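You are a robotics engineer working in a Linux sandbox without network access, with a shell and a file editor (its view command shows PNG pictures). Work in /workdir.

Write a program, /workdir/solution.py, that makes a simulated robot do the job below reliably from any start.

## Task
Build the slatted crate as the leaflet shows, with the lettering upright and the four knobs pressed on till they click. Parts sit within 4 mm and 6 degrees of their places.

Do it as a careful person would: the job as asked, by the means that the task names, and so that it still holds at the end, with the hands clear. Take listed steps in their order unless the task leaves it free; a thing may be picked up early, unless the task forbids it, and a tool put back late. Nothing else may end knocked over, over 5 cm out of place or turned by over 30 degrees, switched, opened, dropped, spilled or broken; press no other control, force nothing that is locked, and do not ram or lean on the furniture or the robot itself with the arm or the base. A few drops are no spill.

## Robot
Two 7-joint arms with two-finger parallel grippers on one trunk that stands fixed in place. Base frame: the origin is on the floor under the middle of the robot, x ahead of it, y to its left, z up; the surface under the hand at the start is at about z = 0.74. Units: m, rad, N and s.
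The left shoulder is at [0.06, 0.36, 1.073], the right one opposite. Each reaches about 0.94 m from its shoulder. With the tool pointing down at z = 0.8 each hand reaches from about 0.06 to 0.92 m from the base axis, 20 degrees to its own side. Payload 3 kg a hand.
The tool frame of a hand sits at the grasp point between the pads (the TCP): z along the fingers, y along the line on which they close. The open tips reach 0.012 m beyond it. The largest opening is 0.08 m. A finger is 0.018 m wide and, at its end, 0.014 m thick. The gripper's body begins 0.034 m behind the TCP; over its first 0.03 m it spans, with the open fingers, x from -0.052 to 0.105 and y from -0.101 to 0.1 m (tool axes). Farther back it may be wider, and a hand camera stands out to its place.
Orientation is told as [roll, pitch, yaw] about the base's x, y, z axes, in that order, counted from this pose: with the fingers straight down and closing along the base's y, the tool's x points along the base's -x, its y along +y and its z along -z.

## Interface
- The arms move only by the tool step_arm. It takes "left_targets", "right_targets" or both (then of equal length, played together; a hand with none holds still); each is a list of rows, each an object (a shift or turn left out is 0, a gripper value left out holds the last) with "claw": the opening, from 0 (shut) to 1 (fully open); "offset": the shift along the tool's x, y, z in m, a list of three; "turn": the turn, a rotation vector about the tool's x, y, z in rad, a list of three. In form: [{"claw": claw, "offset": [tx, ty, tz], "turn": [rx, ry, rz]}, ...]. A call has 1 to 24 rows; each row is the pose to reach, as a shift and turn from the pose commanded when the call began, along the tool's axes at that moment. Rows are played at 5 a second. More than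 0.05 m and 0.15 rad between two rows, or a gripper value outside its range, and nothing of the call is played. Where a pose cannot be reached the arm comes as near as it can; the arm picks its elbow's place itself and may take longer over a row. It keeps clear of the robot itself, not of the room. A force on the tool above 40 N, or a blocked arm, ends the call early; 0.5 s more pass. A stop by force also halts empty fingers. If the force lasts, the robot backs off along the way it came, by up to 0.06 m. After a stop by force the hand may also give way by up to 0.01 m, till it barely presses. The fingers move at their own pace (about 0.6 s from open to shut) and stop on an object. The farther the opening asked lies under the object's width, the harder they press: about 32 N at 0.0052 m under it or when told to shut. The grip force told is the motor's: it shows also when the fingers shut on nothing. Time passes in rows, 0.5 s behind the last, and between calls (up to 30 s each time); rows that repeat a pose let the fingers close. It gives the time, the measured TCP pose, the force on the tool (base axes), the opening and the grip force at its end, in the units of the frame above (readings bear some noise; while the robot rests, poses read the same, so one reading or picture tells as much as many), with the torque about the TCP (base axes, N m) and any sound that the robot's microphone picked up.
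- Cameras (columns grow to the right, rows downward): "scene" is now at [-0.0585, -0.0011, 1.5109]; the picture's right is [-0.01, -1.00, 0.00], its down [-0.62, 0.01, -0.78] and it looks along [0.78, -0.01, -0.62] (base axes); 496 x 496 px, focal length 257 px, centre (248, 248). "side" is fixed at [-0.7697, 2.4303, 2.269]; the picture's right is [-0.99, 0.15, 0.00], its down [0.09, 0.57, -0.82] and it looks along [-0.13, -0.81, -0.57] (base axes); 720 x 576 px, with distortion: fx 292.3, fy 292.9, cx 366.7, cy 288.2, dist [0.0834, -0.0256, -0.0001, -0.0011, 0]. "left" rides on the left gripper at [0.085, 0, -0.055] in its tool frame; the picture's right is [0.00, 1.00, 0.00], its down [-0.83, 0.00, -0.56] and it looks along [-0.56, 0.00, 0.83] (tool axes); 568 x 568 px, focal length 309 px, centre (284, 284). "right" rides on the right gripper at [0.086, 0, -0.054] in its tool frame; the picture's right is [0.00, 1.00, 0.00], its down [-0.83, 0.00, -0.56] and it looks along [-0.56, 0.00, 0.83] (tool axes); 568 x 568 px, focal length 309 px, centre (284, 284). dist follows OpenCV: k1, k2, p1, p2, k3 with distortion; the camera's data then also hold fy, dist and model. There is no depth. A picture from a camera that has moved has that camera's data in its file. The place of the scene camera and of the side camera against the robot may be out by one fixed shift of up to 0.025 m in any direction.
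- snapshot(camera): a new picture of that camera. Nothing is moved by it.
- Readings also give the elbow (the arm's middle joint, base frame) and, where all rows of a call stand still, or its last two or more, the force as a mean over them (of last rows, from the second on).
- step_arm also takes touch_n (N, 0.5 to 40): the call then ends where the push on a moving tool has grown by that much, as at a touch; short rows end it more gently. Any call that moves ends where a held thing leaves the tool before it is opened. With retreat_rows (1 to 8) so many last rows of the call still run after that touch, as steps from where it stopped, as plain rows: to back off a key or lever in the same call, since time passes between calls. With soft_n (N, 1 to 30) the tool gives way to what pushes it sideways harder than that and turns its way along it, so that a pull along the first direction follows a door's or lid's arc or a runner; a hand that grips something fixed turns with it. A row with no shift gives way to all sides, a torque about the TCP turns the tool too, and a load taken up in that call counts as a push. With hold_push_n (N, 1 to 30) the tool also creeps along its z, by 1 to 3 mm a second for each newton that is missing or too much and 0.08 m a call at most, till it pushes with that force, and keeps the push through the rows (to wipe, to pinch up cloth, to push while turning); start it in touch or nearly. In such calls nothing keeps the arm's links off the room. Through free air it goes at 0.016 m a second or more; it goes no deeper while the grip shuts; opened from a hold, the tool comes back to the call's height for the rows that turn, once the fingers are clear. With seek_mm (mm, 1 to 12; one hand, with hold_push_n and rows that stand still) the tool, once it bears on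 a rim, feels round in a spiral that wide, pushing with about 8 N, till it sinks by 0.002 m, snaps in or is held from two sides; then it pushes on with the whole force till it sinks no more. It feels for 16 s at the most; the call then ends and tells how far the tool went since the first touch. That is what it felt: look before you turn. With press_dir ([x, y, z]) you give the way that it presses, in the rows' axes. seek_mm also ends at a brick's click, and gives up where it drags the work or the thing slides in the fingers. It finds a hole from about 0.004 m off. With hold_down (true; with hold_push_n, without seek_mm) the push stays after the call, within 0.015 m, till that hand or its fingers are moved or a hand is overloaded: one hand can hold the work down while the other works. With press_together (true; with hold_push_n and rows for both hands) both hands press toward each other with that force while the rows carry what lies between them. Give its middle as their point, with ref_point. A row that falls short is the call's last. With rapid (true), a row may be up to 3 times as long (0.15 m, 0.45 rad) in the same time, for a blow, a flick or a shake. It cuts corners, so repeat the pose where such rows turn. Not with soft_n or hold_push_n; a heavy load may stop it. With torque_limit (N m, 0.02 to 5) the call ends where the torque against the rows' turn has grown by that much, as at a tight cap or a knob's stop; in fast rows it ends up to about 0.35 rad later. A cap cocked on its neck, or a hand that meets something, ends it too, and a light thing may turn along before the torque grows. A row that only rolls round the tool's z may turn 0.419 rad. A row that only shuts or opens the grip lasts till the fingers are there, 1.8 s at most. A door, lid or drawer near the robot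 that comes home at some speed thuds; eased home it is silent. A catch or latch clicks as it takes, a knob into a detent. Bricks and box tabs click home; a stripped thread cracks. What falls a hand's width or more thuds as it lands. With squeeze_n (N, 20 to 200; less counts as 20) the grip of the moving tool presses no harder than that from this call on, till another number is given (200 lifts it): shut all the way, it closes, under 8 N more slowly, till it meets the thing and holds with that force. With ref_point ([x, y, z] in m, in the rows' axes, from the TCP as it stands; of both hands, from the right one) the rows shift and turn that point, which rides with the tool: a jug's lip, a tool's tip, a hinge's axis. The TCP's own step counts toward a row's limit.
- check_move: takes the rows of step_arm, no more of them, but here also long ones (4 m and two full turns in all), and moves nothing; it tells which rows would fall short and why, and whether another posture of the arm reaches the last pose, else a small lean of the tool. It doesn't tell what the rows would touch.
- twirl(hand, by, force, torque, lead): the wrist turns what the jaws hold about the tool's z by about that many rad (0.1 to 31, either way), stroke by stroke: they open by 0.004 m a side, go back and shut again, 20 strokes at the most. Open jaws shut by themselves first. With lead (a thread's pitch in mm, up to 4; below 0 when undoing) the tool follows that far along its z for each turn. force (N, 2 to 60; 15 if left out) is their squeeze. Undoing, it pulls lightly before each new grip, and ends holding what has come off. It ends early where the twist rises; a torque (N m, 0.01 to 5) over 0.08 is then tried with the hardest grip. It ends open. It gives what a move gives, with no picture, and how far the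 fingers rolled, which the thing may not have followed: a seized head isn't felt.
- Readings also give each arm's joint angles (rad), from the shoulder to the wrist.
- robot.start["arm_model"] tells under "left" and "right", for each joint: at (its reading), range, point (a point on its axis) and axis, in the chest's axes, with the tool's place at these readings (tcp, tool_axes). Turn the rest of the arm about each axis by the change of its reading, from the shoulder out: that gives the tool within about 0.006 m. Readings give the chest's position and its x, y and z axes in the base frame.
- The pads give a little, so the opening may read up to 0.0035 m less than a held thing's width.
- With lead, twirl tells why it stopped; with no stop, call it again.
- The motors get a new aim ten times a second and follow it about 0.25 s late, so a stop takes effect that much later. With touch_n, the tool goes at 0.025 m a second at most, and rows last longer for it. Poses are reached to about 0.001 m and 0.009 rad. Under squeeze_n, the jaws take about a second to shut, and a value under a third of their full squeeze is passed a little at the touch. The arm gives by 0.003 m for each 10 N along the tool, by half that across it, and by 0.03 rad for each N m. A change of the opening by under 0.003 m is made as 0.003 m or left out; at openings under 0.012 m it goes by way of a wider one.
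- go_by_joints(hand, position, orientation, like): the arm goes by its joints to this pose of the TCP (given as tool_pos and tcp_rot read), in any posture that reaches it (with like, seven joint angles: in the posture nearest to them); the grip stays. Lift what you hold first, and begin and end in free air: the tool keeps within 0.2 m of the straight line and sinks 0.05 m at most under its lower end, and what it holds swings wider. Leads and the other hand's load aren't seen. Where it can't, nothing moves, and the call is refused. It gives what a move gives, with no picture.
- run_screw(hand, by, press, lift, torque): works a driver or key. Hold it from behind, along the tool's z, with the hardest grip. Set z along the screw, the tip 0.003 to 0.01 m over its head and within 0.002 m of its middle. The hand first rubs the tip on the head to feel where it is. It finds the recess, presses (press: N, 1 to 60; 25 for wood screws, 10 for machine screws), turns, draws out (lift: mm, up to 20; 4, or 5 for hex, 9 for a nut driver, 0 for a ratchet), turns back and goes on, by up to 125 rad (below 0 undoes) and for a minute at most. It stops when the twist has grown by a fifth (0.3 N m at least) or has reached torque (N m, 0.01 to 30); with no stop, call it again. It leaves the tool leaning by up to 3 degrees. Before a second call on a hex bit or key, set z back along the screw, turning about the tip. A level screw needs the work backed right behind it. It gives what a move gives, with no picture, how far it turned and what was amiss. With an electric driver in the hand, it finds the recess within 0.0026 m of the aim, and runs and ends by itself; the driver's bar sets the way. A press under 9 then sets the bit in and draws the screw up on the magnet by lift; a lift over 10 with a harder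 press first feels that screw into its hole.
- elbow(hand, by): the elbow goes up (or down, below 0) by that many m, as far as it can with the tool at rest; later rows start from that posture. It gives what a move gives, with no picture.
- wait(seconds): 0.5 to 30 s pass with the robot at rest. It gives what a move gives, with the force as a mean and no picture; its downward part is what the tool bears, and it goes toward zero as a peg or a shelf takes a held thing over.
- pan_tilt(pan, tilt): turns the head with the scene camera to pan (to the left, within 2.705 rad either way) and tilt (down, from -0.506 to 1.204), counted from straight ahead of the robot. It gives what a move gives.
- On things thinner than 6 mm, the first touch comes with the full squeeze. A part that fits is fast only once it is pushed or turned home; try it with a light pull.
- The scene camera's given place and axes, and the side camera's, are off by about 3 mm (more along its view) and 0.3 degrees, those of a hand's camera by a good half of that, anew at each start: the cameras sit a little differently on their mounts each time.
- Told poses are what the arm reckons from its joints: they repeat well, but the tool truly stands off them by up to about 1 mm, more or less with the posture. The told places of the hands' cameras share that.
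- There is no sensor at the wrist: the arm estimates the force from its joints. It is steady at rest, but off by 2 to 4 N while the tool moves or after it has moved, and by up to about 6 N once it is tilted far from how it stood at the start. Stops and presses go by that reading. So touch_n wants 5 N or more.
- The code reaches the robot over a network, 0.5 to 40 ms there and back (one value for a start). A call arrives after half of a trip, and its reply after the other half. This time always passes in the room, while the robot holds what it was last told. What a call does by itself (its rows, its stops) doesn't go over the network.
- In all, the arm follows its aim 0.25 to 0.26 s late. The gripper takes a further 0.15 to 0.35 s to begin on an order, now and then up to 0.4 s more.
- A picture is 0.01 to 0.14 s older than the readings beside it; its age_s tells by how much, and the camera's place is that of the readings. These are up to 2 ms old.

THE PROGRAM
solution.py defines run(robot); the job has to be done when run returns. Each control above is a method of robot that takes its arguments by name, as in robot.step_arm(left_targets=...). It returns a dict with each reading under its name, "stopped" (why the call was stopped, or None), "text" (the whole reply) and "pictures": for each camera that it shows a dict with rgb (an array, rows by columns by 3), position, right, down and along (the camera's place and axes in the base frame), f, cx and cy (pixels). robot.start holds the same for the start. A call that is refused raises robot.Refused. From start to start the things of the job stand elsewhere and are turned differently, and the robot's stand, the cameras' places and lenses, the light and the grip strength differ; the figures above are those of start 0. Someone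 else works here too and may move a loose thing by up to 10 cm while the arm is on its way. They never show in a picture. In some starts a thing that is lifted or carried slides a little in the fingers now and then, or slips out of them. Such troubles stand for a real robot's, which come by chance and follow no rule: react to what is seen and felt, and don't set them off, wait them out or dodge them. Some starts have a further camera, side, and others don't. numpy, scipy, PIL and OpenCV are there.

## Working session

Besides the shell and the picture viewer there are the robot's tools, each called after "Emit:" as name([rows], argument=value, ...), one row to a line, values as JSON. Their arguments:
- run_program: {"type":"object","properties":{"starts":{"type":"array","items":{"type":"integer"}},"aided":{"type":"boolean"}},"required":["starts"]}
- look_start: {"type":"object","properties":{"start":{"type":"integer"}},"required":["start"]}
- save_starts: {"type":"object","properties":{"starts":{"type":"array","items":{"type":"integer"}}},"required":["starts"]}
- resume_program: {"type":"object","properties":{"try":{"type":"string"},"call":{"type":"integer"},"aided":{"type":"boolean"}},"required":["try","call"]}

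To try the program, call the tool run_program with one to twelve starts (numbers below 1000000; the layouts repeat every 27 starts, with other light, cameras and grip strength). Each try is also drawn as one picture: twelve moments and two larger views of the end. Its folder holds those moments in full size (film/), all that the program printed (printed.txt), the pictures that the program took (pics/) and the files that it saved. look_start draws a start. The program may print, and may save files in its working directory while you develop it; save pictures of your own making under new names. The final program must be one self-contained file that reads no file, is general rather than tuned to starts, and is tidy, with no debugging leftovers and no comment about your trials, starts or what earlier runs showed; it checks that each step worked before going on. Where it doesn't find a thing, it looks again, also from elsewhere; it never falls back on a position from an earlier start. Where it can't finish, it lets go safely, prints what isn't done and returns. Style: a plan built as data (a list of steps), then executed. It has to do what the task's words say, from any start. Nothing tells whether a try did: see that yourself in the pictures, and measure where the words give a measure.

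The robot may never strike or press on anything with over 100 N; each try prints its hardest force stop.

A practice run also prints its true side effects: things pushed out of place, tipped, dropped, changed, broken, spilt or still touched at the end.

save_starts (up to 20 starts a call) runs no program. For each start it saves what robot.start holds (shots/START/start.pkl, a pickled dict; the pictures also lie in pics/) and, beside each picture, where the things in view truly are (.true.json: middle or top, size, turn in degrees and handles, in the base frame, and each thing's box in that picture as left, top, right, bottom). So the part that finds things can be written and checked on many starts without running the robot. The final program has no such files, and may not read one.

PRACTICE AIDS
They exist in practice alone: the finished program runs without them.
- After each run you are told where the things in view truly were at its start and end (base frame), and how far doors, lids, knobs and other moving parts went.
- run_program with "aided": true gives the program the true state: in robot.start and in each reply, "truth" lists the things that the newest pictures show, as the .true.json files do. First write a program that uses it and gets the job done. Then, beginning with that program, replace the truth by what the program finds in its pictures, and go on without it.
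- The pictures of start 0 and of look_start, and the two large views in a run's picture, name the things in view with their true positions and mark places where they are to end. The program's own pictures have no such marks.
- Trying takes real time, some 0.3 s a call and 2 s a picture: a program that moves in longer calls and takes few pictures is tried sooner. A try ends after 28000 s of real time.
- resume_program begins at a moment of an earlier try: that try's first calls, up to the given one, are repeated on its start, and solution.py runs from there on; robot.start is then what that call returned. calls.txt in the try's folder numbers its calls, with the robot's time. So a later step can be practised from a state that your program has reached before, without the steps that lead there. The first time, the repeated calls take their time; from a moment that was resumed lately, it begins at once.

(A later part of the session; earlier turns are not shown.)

```bash
cd /workdir && cat src/a_geometry.py
```

```text
"""Build the slatted crate: posts, plain slats, green slats, carrying bars, knobs.

Parts are found by colour in the hand cameras' pictures and measured by fitting their edges.
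The job is a list of steps (see make_plan); each step is checked by touch and sight.
"""
import heapq
import itertools
from collections import namedtuple
from contextlib import suppress
from functools import lru_cache, partial

import cv2
import numpy as np
from scipy.spatial import cKDTree
from scipy.spatial.transform import Rotation

MM = 0.001
DEG = np.pi / 180
TABLE_Z = 0.74
UP = np.array([0.0, 0.0, 1.0])
NUDGES = np.array([[0, 0], [1, 0], [-1, 0], [0, 1], [0, -1]])


class Trouble(Exception):
    """A step did not go as it should."""


class OutOfReach(Trouble):
    """A hand cannot get where it should."""


class NoWay(OutOfReach):
    """A hand has not set out, for want of a path."""


# Pictures that show too little can also end a step by a computation that has no result.
MISHAPS = (Trouble, ValueError, LookupError, cv2.error)


# ---------------------------------------------------------------- poses

def shift(x=0.0, y=0.0, z=0.0):
    pose = np.eye(4)
    pose[:3, 3] = x, y, z
    return pose


def turn(x=0.0, y=0.0, z=0.0):
    pose = np.eye(4)
    pose[:3, :3] = cv2.Rodrigues(np.array([x, y, z], float))[0]
    return pose


def inv(pose):
    out = np.eye(4)
    out[:3, :3] = pose[:3, :3].T
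    out[:3, 3] = -pose[:3, 3] @ pose[:3, :3]
    return out


def apply(pose, points):
    return np.asarray(points) @ pose[:3, :3].T + pose[:3, 3]


def spread(poses, points):
    """The points at each of the poses."""
    return points @ poses[:, :3, :3].transpose(0, 2, 1) + poses[:, None, :3, 3]


def from_twist(twist):
    return shift(*twist[:3]) @ turn(*twist[3:])


def to_twist(pose):
    return np.r_[pose[:3, 3], Rotation.from_matrix(pose[:3, :3]).as_rotvec()]


def between(a, b, share):
    """The pose that share of the way from a to b."""
    return a @ from_twist(to_twist(inv(a) @ b) * share)


def raised(pose, height):
    return shift(z=height) @ pose


def yaw_of(pose):
    return np.arctan2(pose[1, 0], pose[0, 0])


def wrap(angle):
    return (angle + np.pi) % (2 * np.pi) - np.pi


def norm(vectors):
    return np.linalg.norm(vectors, axis=-1)


def unit(vectors):
    return vectors / np.maximum(norm(vectors), 1e-12)[..., None]


def ramp(value, low, high):
    return np.clip((value - low) / (high - low), 0, 1)


class Frame:
    """A pose, told in the frame that carries it (the base frame if there is none)."""

    def __init__(self, pose, parent=None):
        self.pose, self.parent = pose, parent

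    @property
    def world(self):
        return self.pose if self.parent is None else self.parent.world @ self.pose

    def chain(self):
        return [self] + (self.parent.chain() if self.parent else [])

    def detach(self):
        self.parent, self.pose = None, self.world


def restore(poses):
    for frame, pose in poses.items():
        frame.pose = pose


# ---------------------------------------------------------------- shapes (given in mm)

class Shape:
    """Points along a thing's edges, to match with pictures, and boxes that make up its bulk."""

    def __init__(self, colour, edges, boxes, holes=(), spacing=3.0):
        self.colour = colour
        self.boxes, self.holes = (np.reshape(rows, (-1, 3, 2)).transpose(0, 2, 1) * MM for rows in (boxes, holes))
        rows = []
        for a, b, normal_a, normal_b in edges:
            count = max(1, int(norm(b - a) / spacing))
            for share in (np.arange(count) + 0.5) / count:
                rows.append([(a + (b - a) * share) * MM, (b - a) / count * MM, normal_a, normal_b])
        self.points, self.steps, self.normal_a, self.normal_b = np.reshape(rows, (-1, 4, 3)).transpose(1, 0, 2)
        self.sharp = (self.normal_a * self.normal_b).sum(1) < np.cos(40 * DEG)
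        self.skin = np.vstack([self.box_skin(low, high, 2 * spacing * MM) for low, high in self.boxes])
        self.core = np.vstack([self.box_skin(low + 1.5 * MM, high - 1.5 * MM, 2 * spacing * MM)
                               for low, high in self.boxes])
        self.low, self.high = self.skin.min(0), self.skin.max(0)
        self.middle = (self.low + self.high) / 2
        self.corners = np.array(list(itertools.product(*zip(self.low, self.high))))

    @staticmethod
    def box_skin(low, high, spacing):
        axes = [np.linspace(a, b, int(np.ceil((b - a) / spacing)) + 1) for a, b in zip(low, high)]
        grid = np.stack(np.meshgrid(*axes), -1).reshape(-1, 3)
        return grid[(np.isclose(grid, low) | np.isclose(grid, high)).any(1)]


def oblong(x0, x1, y0, y1, z):
    return np.array([[x0, y0, z], [x1, y0, z], [x1, y1, z], [x0, y1, z]], float)


def square(half, z, x=0.0, y=0.0):
    return oblong(x - half, x + half, y - half, y + half, z)


def circle(radius, z, x=0.0, sides=20):
    angle = np.arange(sides) * 2 * np.pi / sides
    return np.c_[x + radius * np.cos(angle), radius * np.sin(angle), np.full(sides, float(z))]


def solid(*rings):
    """Edges (ends and the normals of both faces) of the solid through these anticlockwise rings."""
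    axis = unit(rings[-1].mean(0) - rings[0].mean(0))
    count = len(rings[0])
    walls = [unit(np.cross(np.roll(a, -1, 0) - a, b - a)) for a, b in zip(rings, rings[1:])]
    faces = [[-axis] * count] + walls + [[axis] * count]
    edges = []
    for level, ring in enumerate(rings):
        for i in range(count):
            edges.append((ring[i], ring[(i + 1) % count], faces[level][i], faces[level + 1][i]))
            if level < len(walls):
                edges.append((ring[i], rings[level + 1][i], walls[level][i - 1], walls[level][i]))
    return edges


def rim(ring, facing=UP):
    """Edges of a hole in a face; they show whenever that face does."""
    return [(a, b, facing, -facing) for a, b in zip(ring, np.roll(ring, -1, 0))]


def block(x0, x1, y0, y1, z0, z1):
    return solid(oblong(x0, x1, y0, y1, z0), oblong(x0, x1, y0, y1, z1))


CORNERS = [(x, y) for x in (-108, 108) for y in (-73, 73)]
SLAT_SLOTS = [shift(0, y * MM, 26 * MM) for y in (-57, -19, 19, 57)]
SLOTS = {'post rack': [shift(x * MM, 0, 24 * MM) for x in (-99, -33, 33, 99)],
         'long rack': SLAT_SLOTS, 'short rack': SLAT_SLOTS}


def floor_shape():
    bulk = (-126, 126, -91, 91, 0, 24)
    edges = block(*bulk)
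    for x, y in CORNERS:
        edges += rim(square(8.3, 24, x, y))
    for y in (-52.5, -17.5, 17.5, 52.5):
        edges += [(np.array([-90, y + side * 2, 24]), np.array([90, y + side * 2, 24]), UP, np.array([0, -side, 0]))
                  for side in (-1, 1)]
    return Shape('light', edges, [bulk], [(x - 10, x + 10, y - 10, y + 10, 0, 24) for x, y in CORNERS])


def post_shape():
    edges = solid(square(6, -21), square(8, -18), square(8, 0))
    edges += solid(circle(5, 89), circle(5, 110.5), circle(3.3, 113))
    boxes = [(-7.5, 7.5, -7.5, 7.5, -21, 0), (-7, 7, -7, 7, 0, 88), (-4.5, 4.5, -4.5, 4.5, 88, 113)]
    for x, y in itertools.product((-8.25, 8.25), repeat=2):
        edges += solid(square(4.75, 0, x, y), square(4.75, 86, x, y), square(3.55, 89, x, y))
        boxes.append((x - 4.75, x + 4.75, y - 4.75, y + 4.75, 0, 88))
    return Shape('light', edges, boxes)


def slat_shape(colour, half):
    quarter = [(half, 20), (half - 1.2, 22), (half - 19.5, 22), (half - 24, 17)]
    upper = quarter + [(-x, z) for x, z in quarter[::-1]]
    outline = upper + [(-x, -z) for x, z in upper]
    edges = solid(*[np.array([(x, y, z) for x, z in outline], float) for y in (3, -3)])
    return Shape(colour, edges, [(-half, half, -3, 3, -17, 17), (-half, 20 - half, -3, 3, -22, 22),
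                                 (half - 20, half, -3, 3, -22, 22)])


def bar_shape():
    bulk = (-90, 90, -13, 13, -6, 6)
    edges = block(*bulk)
    for x, side in itertools.product((-73, 73), (-1, 1)):
        edges += rim(circle(5.9, 6 * side, x), side * UP)
    return Shape('wood', edges, [bulk])


def knob_shape():
    profile = [(11, -10.5), (11.7, -10.2), (12, -9.5), (12, 6.7), (11.2, 8.7), (9.2, 9.5)]
    edges = solid(*[circle(radius, z, sides=28) for radius, z in profile])
    edges += rim(circle(5.3, -10.5), -UP)
    return Shape('green', edges, [(-11, 11, -5, 5, -10.5, 10), (-5, 5, -11, 11, -10.5, 10),
                                  (-8.5, 8.5, -8.5, 8.5, -10.5, 10)], [(-5, 5, -5, 5, -11, 4)], spacing=2.0)


def rack_shape(kind, half_x, half_y, height, slot_x, slot_y):
    bulk = (-half_x, half_x, -half_y, half_y, 0, height)
    middles = np.array(SLOTS[kind])[:, :2, 3] / MM
    holes = [(x - slot_x, x + slot_x, y - slot_y, y + slot_y, 0, height) for x, y in middles]
    return Shape('wood', sum((rim(oblong(*hole[:4], height)) for hole in holes), block(*bulk)), [bulk], holes)


def leaflet_shape():
    """A board that leans back on its stand; the origin is in the middle of its lower edge."""
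    steps = [(8.75 * i + 4, 150, -210, 210, 24 * i, 24 * (i + 1)) for i in range(12)]
    face = np.array([[0, 210, 2], [0, -210, 2], [104, -210, 286], [104, 210, 286]], float)
    return Shape('white', rim(face, np.array([-0.94, 0, 0.34])), steps, spacing=8.0)


SHAPES = {
    'floor': floor_shape(), 'post': post_shape(), 'bar': bar_shape(), 'knob': knob_shape(),
    'long plain slat': slat_shape('light', 100), 'long green slat': slat_shape('green', 100),
    'short plain slat': slat_shape('light', 65), 'short green slat': slat_shape('green', 65),
    'post rack': rack_shape('post rack', 125, 26, 24, 9, 9),
    'long rack': rack_shape('long rack', 110, 70, 16, 101.5, 3.5),
    'short rack': rack_shape('short rack', 75, 70, 16, 66.5, 3.5), 'leaflet': leaflet_shape(),
    'leaflet edge': Shape('white', [], [(0, 30, -210, 210, -1, 3)], spacing=8.0),
    'finger': Shape('white', [], [(-9, 9, 0, 15, -7, 12), (-10, 10, 9, 21, -15, -7), (-11, 11, 12, 27, -34, -15)]),
    'palm': Shape('white', [], [(-19, 19, -101, 101, -60, -34), (-28, 28, -101, 101, -105, -60),
                                (-52, -18, -17, 17, -83, -43), (-44, 44, -90, 90, -150, -105),
                                (-46, 46, -46, 46, -285, -150)], spacing=5.0),
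    'camera': Shape('white', [], [(75, 111, -13, 13, -84, -48), (55, 80, -6, 6, -88, -68),
                                  (28, 55, -6, 6, -100, -79)]),
}


class Body(Frame):
    """A thing of a known shape. Parts in a rack or in the crate have it as their parent."""

    def __init__(self, kind, pose, parent=None):
        super().__init__(pose, parent)
        self.kind = kind

    @property
    def shape(self):
        return SHAPES[self.kind]

    @property
    def middle(self):
        return apply(self.world, self.shape.middle)

    @property
    def skin(self):
        return apply(self.world, self.shape.skin)

    def levelled(self, pose):
        """The pose nearest to the given one in which the body rests on the table."""
        pose = self.unrolled(pose)
        rising = pose[2, :3]
        pose = pose @ turn(*np.cross(unit(rising * (np.abs(rising) == np.abs(rising).max())), rising))
        return raised(pose, TABLE_Z - apply(pose, self.shape.points)[:, 2].min())

    def unrolled(self, pose):
        """A knob on its side is taken to have its x axis on top."""
        rolls = self.kind == 'knob' and abs(pose[2, 2]) < 0.7
        return pose @ turn(z=np.arctan2(pose[2, 1], pose[2, 0])) if rolls else pose

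    def apart(self, a, b):
        """How far the body's corners lie apart at two poses."""
        return norm(apply(a, self.shape.corners) - apply(b, self.shape.corners)).max()


def within(bodies, points, margin=0.0):
    """Which points lie in one of the bodies."""
    inside = np.zeros(points.shape[:-1], bool)
    for body in bodies:
        local = apply(inv(body.world), points)[..., None, :]
        in_bulk, in_hole = (((local > boxes[:, 0] - margin) & (local < boxes[:, 1] + margin)).all(-1).any(-1)
                            for boxes in (body.shape.boxes, body.shape.holes))
        inside |= in_bulk & ~in_hole
    return inside


def clashes(shape, poses, bodies):
    """At which of the poses a part would be sunk in the table or in other bodies."""
    points = spread(poses, shape.core[np.linspace(0, len(shape.core) - 1, 40).astype(int)])
    return (points[..., 2].min(1) < TABLE_Z - 2.5 * MM) | (within(bodies, points).mean(1) > 0.17)


def spins(kind):
    """The turns about its upright that leave a part as it was."""
    count = {'post': 4, 'knob': 12}.get(kind, 2)
    return [turn(z=2 * np.pi * i / count) for i in range(count)]


def crate_places(spots, height, yaw=0.0):
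    return [shift(x * MM, y * MM, height * MM) @ turn(z=yaw) for x, y in spots]


LONG_SIDES, SHORT_SIDES = [(0, -73), (0, 73)], [(-108, 0), (108, 0)]
# The parts in the leaflet's order, with their poses on the crate's floor.
PLACES = {
    'post': crate_places(CORNERS, 24),
    'long plain slat': crate_places(LONG_SIDES, 46), 'short plain slat': crate_places(SHORT_SIDES, 46, np.pi / 2),
    'long green slat': crate_places(LONG_SIDES, 90), 'short green slat': crate_places(SHORT_SIDES, 90, np.pi / 2),
    'bar': crate_places(SHORT_SIDES, 119, np.pi / 2), 'knob': crate_places(CORNERS, 135.5),
}


def as_delivered(kind):
    """A thing as it stands on the table, followed by what it holds."""
    thing = Body(kind, shift(z=TABLE_Z - SHAPES[kind].low[2]))
    if kind == 'post rack':
        return [thing] + [Body('post', slot, thing) for slot in SLOTS[kind]]
    kinds = [kind.replace('rack', colour + ' slat') for colour in ('plain', 'plain', 'green', 'green')]
    return [thing] + [Body(slat, slot, thing) for slat, slot in zip(kinds, SLOTS.get(kind, []))]
```

```bash
cd /workdir && cat src/c_scene.py src/d_arm.py
```

```text
# ---------------------------------------------------------------- what is known of the scene

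IN_SLOT = slack((0.3, 2, 0.05), (6, 0.02, 0.2))
IN_HOLE = slack((1, 1, 0.05), (2, 2, 6))
BETWEEN_ARMS = slack(1, 0.1)
POSTURE = slack(0.4, 0.05)
FIXTURES = ('floor', 'leaflet', 'post rack', 'long rack', 'short rack')
LOOSE = ('bar',) * 2 + ('knob',) * 4


def resting(pose):
    """The slack of a thing that rests so: it may slide and turn on what carries it."""
    upright = np.abs(pose[2, :3]) == np.abs(pose[2, :3]).max()
    return slack(np.where(upright, 0.3, 10), np.where(upright, 5, 0.1))


def squared(grip):
    """What is left of a load's shift in the hand if it can only slide and turn between the pads."""
    return from_twist(to_twist(grip) * [1, 0, 1, 0, 1, 0])


class Relief:
    """The height of whatever stands at each place; behind and beside the table stand walls."""

    CELL = 1.5 * MM
    ORIGIN = np.array([0.36, -0.96])
    SIZE = (540, 1280)

    def __init__(self, bodies, table):
        self.heights = np.full(self.SIZE, 2.0 if table else TABLE_Z, np.float32)
        self.widened = {}
        if table:
            back, side = table.half + (0.005, 0.18)
            self.paint(apply(table.pose, oblong(-1, back, -side, side, 0)))
        self.walls, self.heights = self.heights, np.full(self.SIZE, TABLE_Z, np.float32)
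        boxes = [apply(body.world, list(itertools.product(*box.T))) for body in bodies for box in body.shape.boxes]
        for corners in sorted(boxes, key=lambda corners: corners[:, 2].max()):
            self.paint(corners)

    def cells(self, points):
        return np.round((points[..., :2] - self.ORIGIN) / self.CELL).astype(np.int32)

    def paint(self, corners):
        outline = cv2.convexHull(self.cells(corners)[:, ::-1].copy())
        cv2.fillConvexPoly(self.heights, outline, float(corners[:, 2].max()))

    def gap(self, points, margin):
        return self.gaps(points, margin).min(-1)

    def gaps(self, points, margin=0):
        """The height of each point over anything that stands within margin of it."""
        size = 2 * round(margin / self.CELL) + 1
        if size not in self.widened:
            disc = cv2.getStructuringElement(cv2.MORPH_ELLIPSE, (size, size))
            self.widened[size] = np.maximum(cv2.dilate(self.heights, disc), self.walls)
        cells = np.clip(self.cells(points), 0, np.array(self.SIZE) - 1)
        return points[..., 2] - self.widened[size][cells[..., 0], cells[..., 1]]


class Scene:
    def __init__(self):
        self.bodies, self.table = [], None

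    def all(self, kind):
        return [body for body in self.bodies if body.kind == kind]

    @property
    def floor(self):
        return self.all('floor')[0]

    @property
    def racks(self):
        return [body for body in self.bodies if body.kind in SLOTS]

    def loose(self):
        return [body for body in self.bodies if body.parent is None and body.kind not in FIXTURES]

    def racks_for(self, kind):
        return self.all(kind.split()[0] + ' rack')

    def vacant(self, holder, kind):
        """The free places for parts of that kind in a rack or in the crate."""
        taken = [part.pose[:3, 3] for part in self.group(holder)[1:]]
        places = SLOTS.get(holder.kind, PLACES[kind])
        return [place for place in places if all(norm(place[:3, 3] - spot) > 8 * MM for spot in taken)]

    def group(self, root):
        """A thing and the parts that sit in it."""
        return [root] + [body for body in self.bodies if body.parent is root]

    def others(self, bodies):
        return [body for body in self.bodies if body not in bodies]

    def relief(self, without=(), extra=()):
        return Relief(self.others(without) + list(extra), self.table)

    def likeness(self, views, group):
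        """How well edges and colours bear out that these bodies are where they are thought to be."""
        if group[0].kind not in FIXTURES and clashes(group[0].shape, group[0].world[None], self.others(group))[0]:
            return 0.0
        blockers = [*self.others(group), *group]
        colours = [colour_support(views, body, blockers) for body in group if body.kind not in SLOTS]
        colours = [share for share in colours if share is not None] or [float(group[0].kind in SLOTS)]
        worst = np.quantile(colours, 0.3 * (group[0].kind == 'floor'))
        return edge_support(views, group, blockers) * (np.mean(colours) + worst) / 2

    def best_fit(self, views, bodies, free, frame, starts):
        """Fits with the frame begun at each of these poses and keeps the best; gives its likeness."""
        begun, results = {other: other.pose for other in free}, []
        for start, reaches in [(starts[0], FINE), *((start, COARSE) for start in starts)]:
            restore({**begun, frame: start})
            fit(views, bodies, free, self.bodies, reaches)
            results.append((self.likeness(views, bodies), {other: other.pose for other in free}))
        likeness, poses = max(results, key=lambda result: result[0])
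        restore(poses)
        return likeness

    def fit_lengthwise(self, views, part, free, frame):
        """Tries the part at places along its length, of which its long edges tell nothing; gives its likeness."""
        axis = (inv(frame.world) @ part.world)[:3, np.argmax(part.shape.high)]
        starts = [frame.pose @ shift(*axis * step * MM) for step in sorted(range(-21, 22, 3), key=abs)
                  if abs(step) * MM < part.shape.high.max() / 3]
        return self.best_fit(views, [part], free, frame, starts)

    def fit_held(self, views, part, free, grip):
        """Fits a part in the fingers. If it fits clearly better a way off, it has slid there."""
        plain = self.best_fit(views, [part], free, grip, [grip.pose])
        unmoved = {frame: frame.pose for frame in free}
        if plain < 0.65 and part.kind != 'knob':
            hunt = Hunt(views, part.shape, self.others([part]))
            poses = hunt.best(hunt.jolted(np.tile(part.world, (20000, 1, 1)), 10 * MM))
            slid = map(squared, inv(grip.parent.world) @ poses @ inv(part.pose))
            self.best_fit(views, [part], free, grip, [grip.pose, *slid])
        for size in (1, 0.5, 0.25):
            jolts = [from_twist(sign * size * row) for row in np.diag(free[grip]) for sign in (1, -1)]
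            self.best_fit(views, [part], free, grip, [grip.pose] + [grip.pose @ jolt for jolt in jolts])
            likeness = self.fit_lengthwise(views, part, free, grip)
        if likeness < 1.08 * plain:
            restore(unmoved)

    def settle(self, views, group, poses, watcher=None):
        """Fits a thing on the table, with what it holds; gives its likeness. Parts have play in a rack."""
        root = group[0]
        free = {root: resting(poses[0]), **({watcher.tool: BETWEEN_ARMS} if watcher else {})}
        on_table = root.kind in FIXTURES or root.apart(poses[0], root.levelled(poses[0])) < 2.5 * MM
        likeness = self.best_fit(views, group, free, root, [*map(root.levelled, poses)] if on_table else poses)
        upright = {part: part.pose for part in group[1:] if root.kind in SLOTS}
        play, axis = (IN_HOLE, 'z') if root.kind == 'post rack' else (IN_SLOT, 'x')
        if upright and 0.2 < likeness < 0.8:
            for part, pose in upright.items():
                askew = [pose @ shift(z=-16 * MM) @ turn(**{axis: a * DEG}) @ shift(z=16 * MM) for a in (0, 6, -6)]
                self.best_fit(views, [part], {part: play}, part, askew)
            likeness = self.best_fit(views, group, {**free, **dict.fromkeys(upright, play)}, root, [root.pose])
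            restore(upright)
        return likeness

    def locate(self, views, group):
        """Looks all over the table for a thing that stands upright. Tells whether it is found."""
        root, before = group[0], group[0].pose
        overview = Overview(views, self.others(group))
        on_table = self.table.inset(overview.places)
        if root.kind == 'leaflet':
            score, root.pose = overview.find(as_delivered('leaflet edge'), np.arange(-30, 31, 2) * DEG, 1,
                                             on_table > 0.06)[0]
            fit(views, group, {root: resting(root.pose) * 2}, self.bodies, reaches=(10, 6, 3, 2, 1))
            return score > 0.2
        turns = [0] if root.kind == 'knob' else np.arange(0, 360 if len(group) > 1 else 180, 3) * DEG
        found = overview.find(group, turns, 5 if len(group) > 1 else 2, on_table > 0)
        if self.settle(views, group, [pose for _, pose in found]) > 0.25:
            if self.settle(views, group, [root.pose @ shift(*step) for step in NUDGES * 3 * MM]) > 0.35:
                return True
        root.pose = before
        return False

    def confirm(self, views, root, guesses=()):
        """Measures a thing anew where it is thought to be. Tells whether it is there."""
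        group, before, watcher = self.group(root), root.pose, views[1] if len(views) == 2 else None
        likeness = self.settle(views, group, [before, *guesses], watcher)
        for distance, angle in ((3 * MM, 0), (5 * MM, 2 * DEG), (5 * MM, -2 * DEG), (2 * MM, 0)):
            if likeness < 0.72:
                nearby = [root.pose @ shift(*step) @ turn(z=angle) for step in NUDGES * distance]
                likeness = self.settle(views, group, [root.pose] + nearby, watcher)
        if root.kind not in FIXTURES:
            likeness = self.fit_lengthwise(views, root, {root: resting(root.pose)}, root)
        if likeness < 0.45:
            root.pose = before
        return likeness >= 0.45

    def discover(self, views, kind):
        """Adds a thing of that kind that is not known yet, if the pictures show one."""
        group = as_delivered(kind)
        found = self.locate(views, group)
        if found:
            self.bodies += group
        return found

    def track_down(self, views, part, radius):
        """Looks for a missing part in any pose round where it was; gives the likeness of the best find."""
        holders = self.racks_for(part.kind) + [self.floor] * (part.kind != 'knob')
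        berths = [(holder, place) for holder in holders for place in self.vacant(holder, part.kind)]
        hunt = Hunt(views, part.shape, self.bodies)
        guesses = [*hunt.best(hunt.strewn(self.relief(self.all('leaflet')), part.middle, radius)),
                   *(holder.pose @ place for holder, place in berths)]
        overview = Overview(views, self.bodies)
        for attitude in (np.eye(4), turn(x=np.pi / 2)):
            guesses += [pose for _, pose in overview.find([Body(part.kind, part.levelled(attitude))],
                                                          np.arange(0, 360, 4) * DEG, 3,
                                                          self.table.inset(overview.places) > 0)]
        self.best_fit(views, [part], {part: slack(8, 8)}, part, guesses)
        self.fit_lengthwise(views, part, {part: slack(8, 8)}, part)
        pose = part.pose @ turn(x=np.pi * (uprightness(views, part) < 0))
        free = {part: slack(8, 8), **{view.tool: POSTURE for view in views}}
        likeness = self.best_fit(views, [part], free, part, [pose, part.levelled(pose)])
        part.pose = part.unrolled(part.pose)
        for (holder, place), spin in itertools.product(berths, spins(part.kind)):
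            if part.apart(part.world, holder.pose @ place @ spin) < (3.5 if holder is self.floor else 7) * MM:
                part.parent, part.pose = holder, place
        return likeness

    def calibrate(self, views):
        """Fits everything at once, which also tells how the cameras sit on the hands."""
        things = self.others(self.all('leaflet'))
        free = {body: slack((10, 10, 0.01), (0.01, 0.01, 5)) for body in things if body.parent is None}
        for body in free:
            body.pose = body.levelled(body.pose)
        free.update({view.mount: slack(2, 0.2) for view in views})
        fit(views, things, free, self.bodies, reaches=(6, 4, 3, 2, 1.5))
        free.update({view.tool: POSTURE for view in views})
        fit(views, things, free, self.bodies, FINE)


# ---------------------------------------------------------------- the arms

DOWN = np.diag([-1.0, 1.0, -1.0, 1.0])
WIDE = 0.08
FULL_SPAN = 0.715


def hand_pose(x, y, z, yaw=0.0, tilt=0.0):
    """Fingers down, turned by yaw, then tilted so that the camera looks farther ahead."""
    return shift(x, y, z) @ turn(z=yaw) @ DOWN @ turn(y=-tilt)


class Arm:
    def __init__(self, robot, name):
        self.robot, self.name = robot, name
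        model = robot.start['arm_model'][name]
        self.shoulder = np.add(model['point'][0], robot.start['chest position'])
        self.side = np.sign(self.shoulder[1])
        self.mid_roll = self.side * np.mean(model['range'][6])
        self.rest = hand_pose(0.66, 0.5 * self.side, 1.02, -0.5 * self.side)
        self.tool, self.mount = Frame(np.eye(4)), Frame(NOMINAL_MOUNT)
        self.grip = Frame(np.eye(4), self.tool)
        self.other = self.load = self.grasp = None
        self.heard = ''
        self.note(robot.start)
        self.aim = self.tool.pose

    def order(self, control, **arguments):
        try:
            return getattr(self.robot, control)(**arguments)
        except self.robot.Refused as refusal:
            raise OutOfReach(f'{control} was refused: {refusal}') from refusal

    def note(self, reply):
        angles = Rotation.from_euler('xyz', reply[self.name + '_tcp_rot']).as_rotvec()
        self.tool.pose = shift(*reply[self.name + '_tool_pos']) @ turn(*angles) @ DOWN
        self.opening = reply[self.name + '_grip_width']
        self.elbow = np.array(reply[self.name + '_elbow'])
        self.twisted = abs(reply[self.name + '_joint angles'][2]) > 1.3
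        self.heard += str(reply.get('heard', ''))

    def wrist(self, poses):
        axis = poses[..., :3, 2]
        flange = poses[..., :3, 3] - 0.207 * axis
        return flange + 0.088 * unit(np.cross(axis, np.cross(self.shoulder - flange, axis)))

    @property
    def elbow_swing(self):
        """How far the elbow stands out sideways."""
        aside = unit(np.cross(UP, self.wrist(self.tool.pose) - self.shoulder))
        return abs(aside @ (self.elbow - self.shoulder))

    def posture(self, poses):
        """The span from shoulder to wrist, how far the wrist is rolled and bent, and how far it is turned over."""
        back = self.shoulder - self.wrist(poses)
        span = norm(back)
        x, y, z = np.moveaxis(np.einsum('...i,...ij->...j', back, poses[..., :3, :3]), -1, 0)
        forearm = np.arccos(np.clip((span ** 2 + 0.3928 ** 2 - 0.3266 ** 2) / (2 * 0.3928 * span), -1, 1)) + 0.21
        over = (x * poses[..., 2, 0] + y * poses[..., 2, 1]) / np.maximum(np.hypot(x, y), 0.2)
        return span, np.abs(wrap(np.arctan2(y, x) - self.mid_roll)), np.arccos(-z / span) - forearm, over

    def strain(self, poses, leeway=0):
        """0 for easy poses, up to 3 at the end of the arm's reach, infinite beyond its joints."""
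        span, roll, bend, over = self.posture(poses)
        possible = ((0.25 < span) & (span < FULL_SPAN + 3 * MM * leeway) & (roll < 2.6 + 0.15 * leeway)
                    & (bend > -0.4 - 0.1 * leeway) & (over < 0.4 + 0.15 * leeway))
        return np.where(possible, 3 * ramp(span, 0.685, FULL_SPAN) ** 2 + 0.5 * ramp(roll, 0.5, 2.6) ** 2
                        + 1.5 * ramp(-bend, -0.3, 0.2), np.inf)

    def lifting_strain(self, poses, leeway=0, lift=0.05):
        """The strain at poses that the hand has to rise from as well."""
        return np.maximum(self.strain(poses, leeway), self.strain(raised(poses, lift), leeway))

    def at_ease(self, pose):
        """Whether the pose is well clear of those that line up two joints, near which the elbow swings out."""
        bend, outward = self.posture(pose)[2], norm((self.wrist(pose) - self.shoulder)[:2])
        return self.strain(pose) < 2 and bend > 0.45 and outward > 0.4

    def line(self, a, b, step=0.045, angle=0.13):
        """Poses on the straight way from a to b, rolling the way that the wrist can go."""
        ends = []
        for pose in (a, b):
            lean = pose @ DOWN
            yaw = np.arctan2(lean[1, 0] - lean[0, 1], lean[0, 0] + lean[1, 1])
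            ahead = self.wrist(pose) - self.shoulder
            easiest = np.arctan2(ahead[1], ahead[0]) + self.mid_roll
            ends.append(np.r_[to_twist(lean @ turn(z=-yaw))[:5], easiest + wrap(yaw - easiest)])
        change = ends[1] - ends[0]
        count = max(1, int(np.ceil(max(norm(change[:3]) / step, (norm(change[3:5]) + abs(change[5])) / angle))))
        return [shift(*row[:3]) @ turn(*row[3:5]) @ turn(z=row[5]) @ DOWN for row in np.linspace(*ends, count + 1)[1:]]

    def play(self, poses, opening=None, **options):
        """Goes through the poses. Tells why the arm stopped early, or None."""
        claw = {} if opening is None else {'claw': float(np.clip(opening / WIDE, 0, 1))}
        for first in range(0, len(poses), 24):
            batch = poses[first:first + 24]
            twists = [to_twist(inv(self.aim) @ pose).tolist() for pose in batch]
            rows = [{'offset': twist[:3], 'turn': twist[3:], **claw} for twist in twists]
            reply = self.order('step_arm', **{self.name + '_targets': rows}, **options)
            self.note(reply)
            miss = to_twist(inv(batch[-1]) @ self.tool.pose)
            near = norm(miss[:3]) < 1.5 * MM and norm(miss[3:]) < 0.012 and not reply['stopped']
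            self.aim = between(batch[-1], self.tool.pose, 0.4 if near else 1.0)
            if self.load and self.opening < 0.45 * self.grasp.width:
                raise Trouble(f'the {self.load.kind} slipped out of the fingers')
            if reply['stopped']:
                return reply['stopped']
            if 'out of reach' in reply['text'] and (norm(miss[:3]) > 4 * MM or norm(miss[3:]) > 0.04):
                raise OutOfReach(f'the {self.name} hand fell short')
        return None

    def move(self, pose, opening=None, step=0.03, **options):
        return self.play(self.line(self.aim, pose, step) + [pose], opening, **options)

    def raise_elbow(self):
        with suppress(OutOfReach):
            self.note(self.order('elbow', hand=self.name, by=0.1))
            self.aim = self.tool.pose

    def untwist(self):
        """Turns the upper arm back about itself, the hand staying where it is."""
        angles = Rotation.from_matrix((self.aim @ DOWN)[:3, :3]).as_euler('xyz')
        self.note(self.order('go_by_joints', hand=self.name, position=self.aim[:3, 3].tolist(),
                             orientation=angles.tolist(), like=[0, 0, 0, 2.1, 0, 1, 0]))
        self.aim = self.tool.pose

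    def set_fingers(self, opening):
        self.play([self.aim] * 3, opening)

    def carry(self, part, grasp):
        """From now on the part rides with the hand; the pads have squared it up between them."""
        self.grip.pose = squared(inv(self.tool.pose) @ part.world @ grasp.pose)
        part.parent, part.pose = self.grip, inv(grasp.held)
        self.load, self.grasp = part, grasp

    @property
    def hold(self):
        """The hand's pose in the frame of its load."""
        return inv(self.grip.pose @ self.load.pose)

    def bodies(self):
        return hand_bodies(Frame(self.tool.pose), self.opening)

    def load_at(self, pose):
        return [Body(self.load.kind, pose @ inv(self.hold))] if self.load else []

    def look(self, past=()):
        picture = self.order('snapshot', camera=self.name)['pictures'][self.name]
        axes = Rotation.from_matrix(np.c_[picture['right'], picture['down'], picture['along']]).as_rotvec()
        pose = turn(*axes) @ inv(NOMINAL_MOUNT)
        pose[:3, 3] = self.tool.pose[:3, 3]
        self.tool.pose = pose
        return View(picture, Frame(pose), self.mount, [*self.bodies()[:3], *self.other.bodies(), *past])
```

```bash
cd /workdir && sed -n 1,300p src/e_planning.py
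```

```text
# ---------------------------------------------------------------- choosing grasps, paths and spots

# Between two near posts the hand has no room to go all the way down: the slat slides the last bit.
SLIDES_HOME = {'short plain slat': 15 * MM}
FIRM = 3.0  # grasps that cost more serve to move a part, but not to fit it
CLEAR = 12 * MM
UPRIGHT, ON_SIDE, ON_HEAD = 1, 0, -1
FORKED = 0.07  # the opening for pushing with both fingers
SCATTER = 7 * MM  # how far off its goal a pushed thing may end
BOWL = np.vstack([circle(62, 0), circle(50, -37), circle(27, -56, sides=10), [[0, 0, -62]]]) * MM

# A grasp's poses are the hand's in the part's frame: as it comes, and once the pads have squared the part up.
Grasp = namedtuple('Grasp', 'pose held width opening cost')
Way = namedtuple('Way', 'cost arm part grasp')
Shove = namedtuple('Shove', 'cost arm thing goal start end opening on_top')
Stick = namedtuple('Stick', 'points width')


def grasp_fan(kind, sides, width, lengths, heights, best_length=0, skews=(0,), twists=(0,)):
    """Grasps from each of the sides (which are alike): along the part, at a depth, tilted, skewed, wide or narrow."""
    hand = hand_bodies(None, width * MM)[2:]
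    found = []
    for x, (depth, z), tilt in itertools.product({*lengths, *(-x for x in lengths)}, enumerate(heights),
                                                 (0, 10, -10, 18, -18, 26, -26, 35, -35, 45, -45)):
        pose = hand_pose(x * MM, 0, z * MM, tilt=tilt * DEG)
        cost = ((abs(x) - best_length) / 32) ** 2 + (tilt / 24) ** 2 + 0.4 * depth
        if within(hand, apply(inv(sides[0] @ pose), SHAPES[kind].skin), 3 * MM).any():
            continue
        for side, skew, twist, room in itertools.product(sides, skews, twists, (18, 11)):
            coming = side @ shift(z=(z - 6) * MM) @ turn(skew * DEG, 0, twist * DEG) @ shift(z=(6 - z) * MM) @ pose
            extra = (18 - room) / 14 + (abs(skew) + abs(twist)) / 6
            found.append(Grasp(coming, side @ pose, width * MM, (width + room) * MM, cost + extra))
    return found


@lru_cache(maxsize=None)
def grasps(kind, skews=(0,), flip=0.0):
    """Ways to hold an upright part from above."""
    high = SHAPES[kind].high / MM
    heights = {'post': (83, 74, 60), 'knob': (5, 8), 'bar': (7.5, 10.5)}.get(kind, (8, 12))
    lengths = [x for x in (0, 13, 26, 38, 54, 70) if x == 0 or x + 10 < high[0]]
    sides = [turn(x=flip) @ spin for spin in spins(kind)]
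    return grasp_fan(kind, sides, 24 if kind == 'knob' else 2 * high[1], lengths, heights, skews=skews)


@lru_cache(maxsize=None)
def any_grasps(kind):
    """Ways to hold a part however it lies."""
    def sides(*turns):
        return [spin @ side @ turn(z=angle) for spin in spins(kind) for side in turns for angle in (0, np.pi)]

    skews, half = (0, 9, -9, 18, -18), SHAPES[kind].high[0] / MM
    if kind == 'knob':
        odd = (grasp_fan(kind, sides(turn(y=np.pi / 2)), 24, (0, 4), (4.5, 7), twists=(0, 18, -18))
               + grasp_fan(kind, sides(turn(x=np.pi / 2)), 20.6, [0], (4.5, 7), twists=(0, 18, -18))
               + grasps(kind, flip=np.pi))
    elif kind == 'post':
        odd = grasp_fan(kind, sides(shift(z=45 * MM) @ turn(y=np.pi / 2)), 26, (0, 15, 30), (1, 4.5), 15, skews)
    elif kind == 'bar':
        odd = grasp_fan(kind, sides(turn(x=np.pi / 2)), 12, (0, 25, 50, 75), (4, 9), 50, skews)
    else:
        lengths = np.linspace(0, half - 34, int(half / 20))
        odd = (grasp_fan(kind, sides(turn(x=np.pi / 2)), 34, lengths, (5, 10.2, 12.5), 45, skews)
               + grasp_fan(kind, sides(turn(x=np.pi / 2)), 44, [half - 10], (5, 10.2, 12.5), 45, skews)
               + grasps(kind, flip=np.pi))
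    return odd + grasps(kind, (0,) if kind in ('knob', 'post') else skews)


@lru_cache(maxsize=32)
def hand_points(opening):
    """Points on the fingers, and on the rest of the hand."""
    skins = [body.skin for body in hand_bodies(None, opening)]
    return np.vstack(skins[:2]), np.vstack(skins[2:])


def wrist_points(arm, pose):
    """Points under the wrist and the forearm's end, which bulge to the left."""
    wrist = arm.wrist(pose)
    back = unit(unit(arm.shoulder - wrist) + 0.6 * UP)
    left = unit(np.cross(pose[:3, 2], back))
    centres = wrist + np.array([[0, 0], [0.045, 0], [0.085, 0], [0, 0.06], [0.07, 0.06]]) @ [left, back]
    return (centres[:, None] + BOWL).reshape(-1, 3)


def cramp(arm, pose, opening, relief, leeway=0):
    """0 where the hand has room, 1 where it is tight, infinite where it would touch something."""
    fingers, palm = hand_points(opening)
    if relief.gap(apply(pose, palm[::17]), 0) < 0:
        return np.inf
    fingers, palm = apply(pose, fingers), np.vstack([apply(pose, palm), wrist_points(arm, pose)])
    if (relief.gap(fingers, (1.5 - 1.5 * leeway) * MM) < (0.9 - 2 * leeway) * MM
            or relief.gap(palm, (4.5 - 3 * leeway) * MM) < (3 - 2 * leeway) * MM):
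        return np.inf
    return float(relief.gap(fingers, 4.5 * MM) < 0.9 * MM or relief.gap(palm, 9 * MM) < 7 * MM)


def best_way(arms, part, goals, relief, lift=0.05, options=None):
    """The easiest grasp that works both where the part is and at one of its goal poses, or None."""
    options = options or [grasp for grasp in grasps(part.kind) if grasp.cost <= FIRM]
    poses = np.array([part.world, *goals])[:, None] @ np.array([grasp.pose for grasp in options])
    best = None
    for arm in arms:
        strain = arm.lifting_strain(poses, lift=lift)
        costs = strain[0] + strain[1:] + [grasp.cost for grasp in options]
        room = lru_cache(maxsize=None)(lambda i, j, arm=arm: cramp(arm, poses[i, j], options[j].opening, relief))
        for i, j in zip(*np.unravel_index(np.argsort(costs, None), costs.shape)):
            to_beat = cost_or_infinity(best)
            if costs[i, j] >= to_beat:
                break
            if costs[i, j] + room(0, j) < to_beat and costs[i, j] + room(0, j) + room(i + 1, j) < to_beat:
                best = Way(costs[i, j] + room(0, j) + room(i + 1, j), arm, part, options[j])
    return best


def level_grasps(part):
    """The grasps that come from above, with both fingers at about the same height, as the part lies."""
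    up = part.world[2, :3]
    return [grasp for grasp in any_grasps(part.kind)
            if up @ grasp.pose[:3, 2] < -0.6 and abs(up @ grasp.pose[:3, 1]) < np.sin(28 * DEG)]


def ways_to_lift(arms, part, relief):
    """The ways to take a part from where it lies, the easiest first; of like grasps only the best."""
    options = level_grasps(part)
    poses = part.world @ np.reshape([grasp.pose for grasp in options], (-1, 4, 4))
    own = 4 * np.abs(poses[:, 2, 1]) + [grasp.cost for grasp in options]
    costs = np.array([arm.lifting_strain(poses) + own for arm in arms])
    queue = [(cost, False, i, j) for (i, j), cost in np.ndenumerate(costs) if cost < np.inf]
    heapq.heapify(queue)
    offered = set()
    while queue and queue[0][0] < np.inf:
        cost, checked, i, j = heapq.heappop(queue)
        grasp = options[j]
        likes = (i, *grasp.held[2].round(4), round(norm(grasp.held[:2, 3]), 4),
                 round(grasp.held[:2, 3] @ grasp.held[:2, 2], 4))
        if likes not in offered and checked:
            offered.add(likes)
            yield Way(cost, arms[i], part, grasp)
        elif likes not in offered:
            heapq.heappush(queue, (cost + cramp(arms[i], poses[j], grasp.opening, relief), True, i, j))


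def lifting_cost(arms, part, relief):
    """A rating of the poses that a lying part can be slid to: how hard it is to pick up there, with room to spare."""
    options = [grasp for grasp in level_grasps(part) if grasp.opening > grasp.width + 15 * MM
               and apply(part.world, grasp.pose[:3, 3])[2] > TABLE_Z + 13 * MM]
    holds, own = np.reshape([grasp.pose for grasp in options], (-1, 4, 4)), [grasp.cost for grasp in options]

    def rating(pose):
        costs = np.array([2 * arm.lifting_strain(pose @ holds) + own for arm in arms])
        for i, j in zip(*np.unravel_index(np.argsort(costs, None)[:60], costs.shape)):
            if costs[i, j] < np.inf and cramp(arms[i], pose @ holds[j], options[j].opening, relief) < np.inf:
                return costs[i, j]
        return np.inf

    return rating


def handiest(arm, hold, opening, goals, relief):
    """Of the goals for a part that is held so, the index of the one that is reached most easily, or None."""
    poses, leeway = np.reshape(goals, (-1, 4, 4)) @ hold, int(bool(arm.load))
    costs = arm.lifting_strain(poses, leeway)
    costs = [cost + (cost < np.inf and cramp(arm, pose, opening, relief, leeway)) for cost, pose in zip(costs, poses)]
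    return np.argmin(costs) if min(costs, default=np.inf) < np.inf else None


def meeting_pose(giver, hold, grasp):
    """A pose in the air at which one hand can hold a part while the other takes it, or None."""
    backs = [apply(pose, [0, 0, -0.2]) for pose in (hold, grasp.pose)]
    middle = (hold[:3, 3] + grasp.pose[:3, 3]) / 2
    across = unit(backs[0] - backs[1]) * giver.side
    ahead = unit(np.cross(across, np.mean(backs, 0) - middle + MM * hold[:3, 1]))
    frame = np.vstack([np.c_[ahead, across, np.cross(ahead, across), middle], [0, 0, 0, 1]])
    turns = np.array(list(itertools.product((0, -0.35, 0.35), repeat=3)))
    poses = np.array([shift(0.64, 0, 1.02) @ turn(*angles) for angles in turns]) @ inv(frame)
    costs = 2 * norm(turns) + sum(arm.strain(poses @ pose @ shift(z=back)) for back in (0, -0.05)
                                  for arm, pose in ((giver, hold), (giver.other, grasp.pose)))
    return poses[np.argmin(costs)] if costs.min() < np.inf else None


def cost_or_infinity(way):
    return way.cost if way else np.inf


def cheapest(ways):
    return min(ways, key=cost_or_infinity, default=None)


def at_height(pose, height):
    return raised(pose, height - pose[2, 3])


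def clear_height(arm, pose, opening, relief):
    """The lowest height at which the hand, so turned, passes over everything with its load."""
    points = np.vstack([apply(pose, np.vstack(hand_points(round(opening, 3)))), wrist_points(arm, pose),
                        *(load.skin for load in arm.load_at(pose))])
    return pose[2, 3] - min(relief.gap(points, CLEAR), points[:, 2].min() - TABLE_Z - 0.02) + CLEAR


def lifted(arm, pose, opening, relief):
    return at_height(pose, max(pose[2, 3], clear_height(arm, pose, opening, relief)))


def paced(path):
    """Poses along the path, a row's time apart."""
    steps = np.array([to_twist(inv(a) @ b) for a, b in zip(path, path[1:])])
    rows = np.max([norm(steps[:, :3]) / 0.04, norm(steps[:, 3:]) / 0.13, np.abs(np.diff(path[:, 2, 3])) / 0.02], 0)
    times = np.r_[0, np.cumsum(rows + 1e-6)]
    places = np.interp(np.linspace(0, times[-1], int(times[-1]) + 1, endpoint=False), times, np.arange(len(path)))
    return [between(path[int(place)], path[int(place) + 1], place % 1) for place in places] + [path[-1]]


def route(arm, goal, opening, relief):
    """A free path for the hand: its way up, and its way across and down. A load is carried low."""
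    def drawn_in(pose, distance):
        return lifted(arm, shift(*unit((arm.shoulder - pose[:3, 3])[:2]) * distance) @ pose, opening, relief)

    for first, second in sorted(itertools.product((0, 0.05, 0.12, 0.22), repeat=2), key=sum):
        stops = [drawn_in(arm.aim, 0), drawn_in(arm.aim, first), drawn_in(goal, second), drawn_in(goal, 0)]
        across = np.array(stops[:1] + [pose for a, b in zip(stops, stops[1:]) for pose in arm.line(a, b, CLEAR, 0.1)])
        index, straight = np.arange(len(across)), across[:, 2, 3].copy()
        slopes = 1.5 * CLEAR * np.maximum(np.abs(index - index[:, None]) - 1, 0)
        needed = ([clear_height(arm, pose, opening, relief) for pose in across] - slopes).max(1)
        sagging = (straight - slopes)[:, [0, -1]].max(1)
        for heights in [sagging, straight] if arm.load else [straight]:
            across[:, 2, 3] = np.maximum(needed, heights)
            up, down = arm.line(arm.aim, across[0], 0.02), arm.line(across[-1], goal, 0.02)
            if np.isfinite(arm.strain(np.array([*up, *across, *down]), leeway=1)).all():
                return up, paced(across) + [across[-1]] * (len(down) > 1) + down
    raise NoWay(f'the {arm.name} hand has no free way')


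def viewpoint(target, distance, bearing, tilt):
    """The pose of a hand whose camera looks at the target."""
    hand = hand_pose(0, 0, 0, bearing, tilt)
    return shift(*target - apply(hand @ NOMINAL_MOUNT, [0, 0, distance])) @ hand


def watching_pose(watcher, part, relief):
    """Where a hand's camera sees most of the part, out of the other hand's way down."""
    def bulk(arm, pose):
        return np.vstack([apply(pose, np.vstack(hand_points(WIDE))[::4]), wrist_points(arm, pose)])

    busy = np.vstack([bulk(watcher.other, watcher.other.aim), part.skin])
    busy = cKDTree(np.vstack([busy - [0, 0, drop] for drop in (0, 0.06, 0.12)]))
    forearm = cKDTree(np.linspace(watcher.other.elbow, watcher.other.wrist(watcher.other.aim), 20))
    scores = []
    for distance, bearing, tilt in itertools.product((0.32, 0.37, 0.43, 0.5), range(30, 106, 15), (20, 32)):
        pose = viewpoint(part.middle - [0, 0, 0.02], distance, -watcher.side * bearing * DEG, tilt * DEG)
        if (watcher.strain(pose) < 2 and clear_height(watcher, pose, WIDE, relief) < pose[2, 3]
                and busy.query(bulk(watcher, pose))[0].min() > 0.055
                and forearm.query(bulk(watcher, pose))[0].min() > 0.125):
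            eye = apply(pose, NOMINAL_MOUNT[:3, 3])
            unseen = out_of_sight(eye, part.skin[::3], watcher.other.bodies()).mean()
            edge_on = ramp(-abs(unit(eye - part.middle) @ part.world[:3, 1]), -0.5, 0) * ('slat' in part.kind)
            scores.append((unseen + edge_on + 1.5 * distance + abs(bearing - 60) / 300 + tilt / 200, pose))
    return min(scores, key=lambda score: score[0], default=(0, None))[1]


def peeping_pose(arm, pose, opening, thing, scene, relief):
    """A pose in the clear over the given one, or beside that, from which the hand's camera sees the thing."""
    def drawback(option):
        blockers = hand_bodies(Frame(option), opening)[:3] + arm.load_at(option) + scene.all('leaflet')
        unseen = out_of_sight(apply(option, NOMINAL_MOUNT[:3, 3]), thing.skin[::3], blockers).mean()
        return 10 * max(unseen, 0.1) + 20 * norm(option[:3, 3] - pose[:3, 3]) + arm.strain(option, 1) / 3

    options = [pose @ shift(0, aside, back) for aside in (0, 0.025, -0.025, 0.05, -0.05) for back in (0, -0.04)]
    return min((raised(lifted(arm, option, opening, relief), 0.015) for option in options), key=drawback)


def circuit(arm, point, scene, relief, count=5):
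    """Poses from which a hand's camera sees the point from all the sides that it can get to."""
    poses = [viewpoint(point, distance, bearing * DEG, tilt * DEG) @ shift(y=aside)
             for bearing in range(-150, 151, 30) for distance in (0.25, 0.29, 0.33) for tilt in (-25, -10, 5, 20)
             for aside in ((0.08, -0.08) if arm.load else [0])]
    poses = [pose for pose in poses if arm.at_ease(pose) and clear_height(arm, pose, WIDE, relief) < pose[2, 3]
             and not out_of_sight(apply(pose, NOMINAL_MOUNT[:3, 3]), point[None], scene.all('leaflet'))[0]]
    sides = [unit(apply(pose, NOMINAL_MOUNT[:3, 3]) - point) for pose in poses]
    chosen = []
    for _ in range(min(count, len(poses))):
        chosen.append(np.argmax([min((norm(side - sides[i]) for i in chosen), default=side[2]).round(3)
                                 for side in sides]))
    return [poses[i] for i in sorted(set(chosen))]


def slides(pose, distance, step, angle, angle_step):
    """Poses on the table round the given one."""
    steps = np.arange(-(distance // step), distance // step + 1) * step
    turns = [pose @ turn(z=a) for a in np.arange(-angle, angle + 1, angle_step) * DEG]
    moves = [shift(x, y) for x in steps for y in steps if np.hypot(x, y) <= distance]
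    return (np.array(moves)[:, None] @ np.array(turns)).reshape(-1, 4, 4)


def slides_on_table(thing, goals, table):
    """The goals at which the thing juts out over the table's edge no more than it does now."""
    return goals[table.inset(spread(goals, thing.shape.corners)).min(1) > min(0, table.inset(thing.skin).min() - MM)]
```

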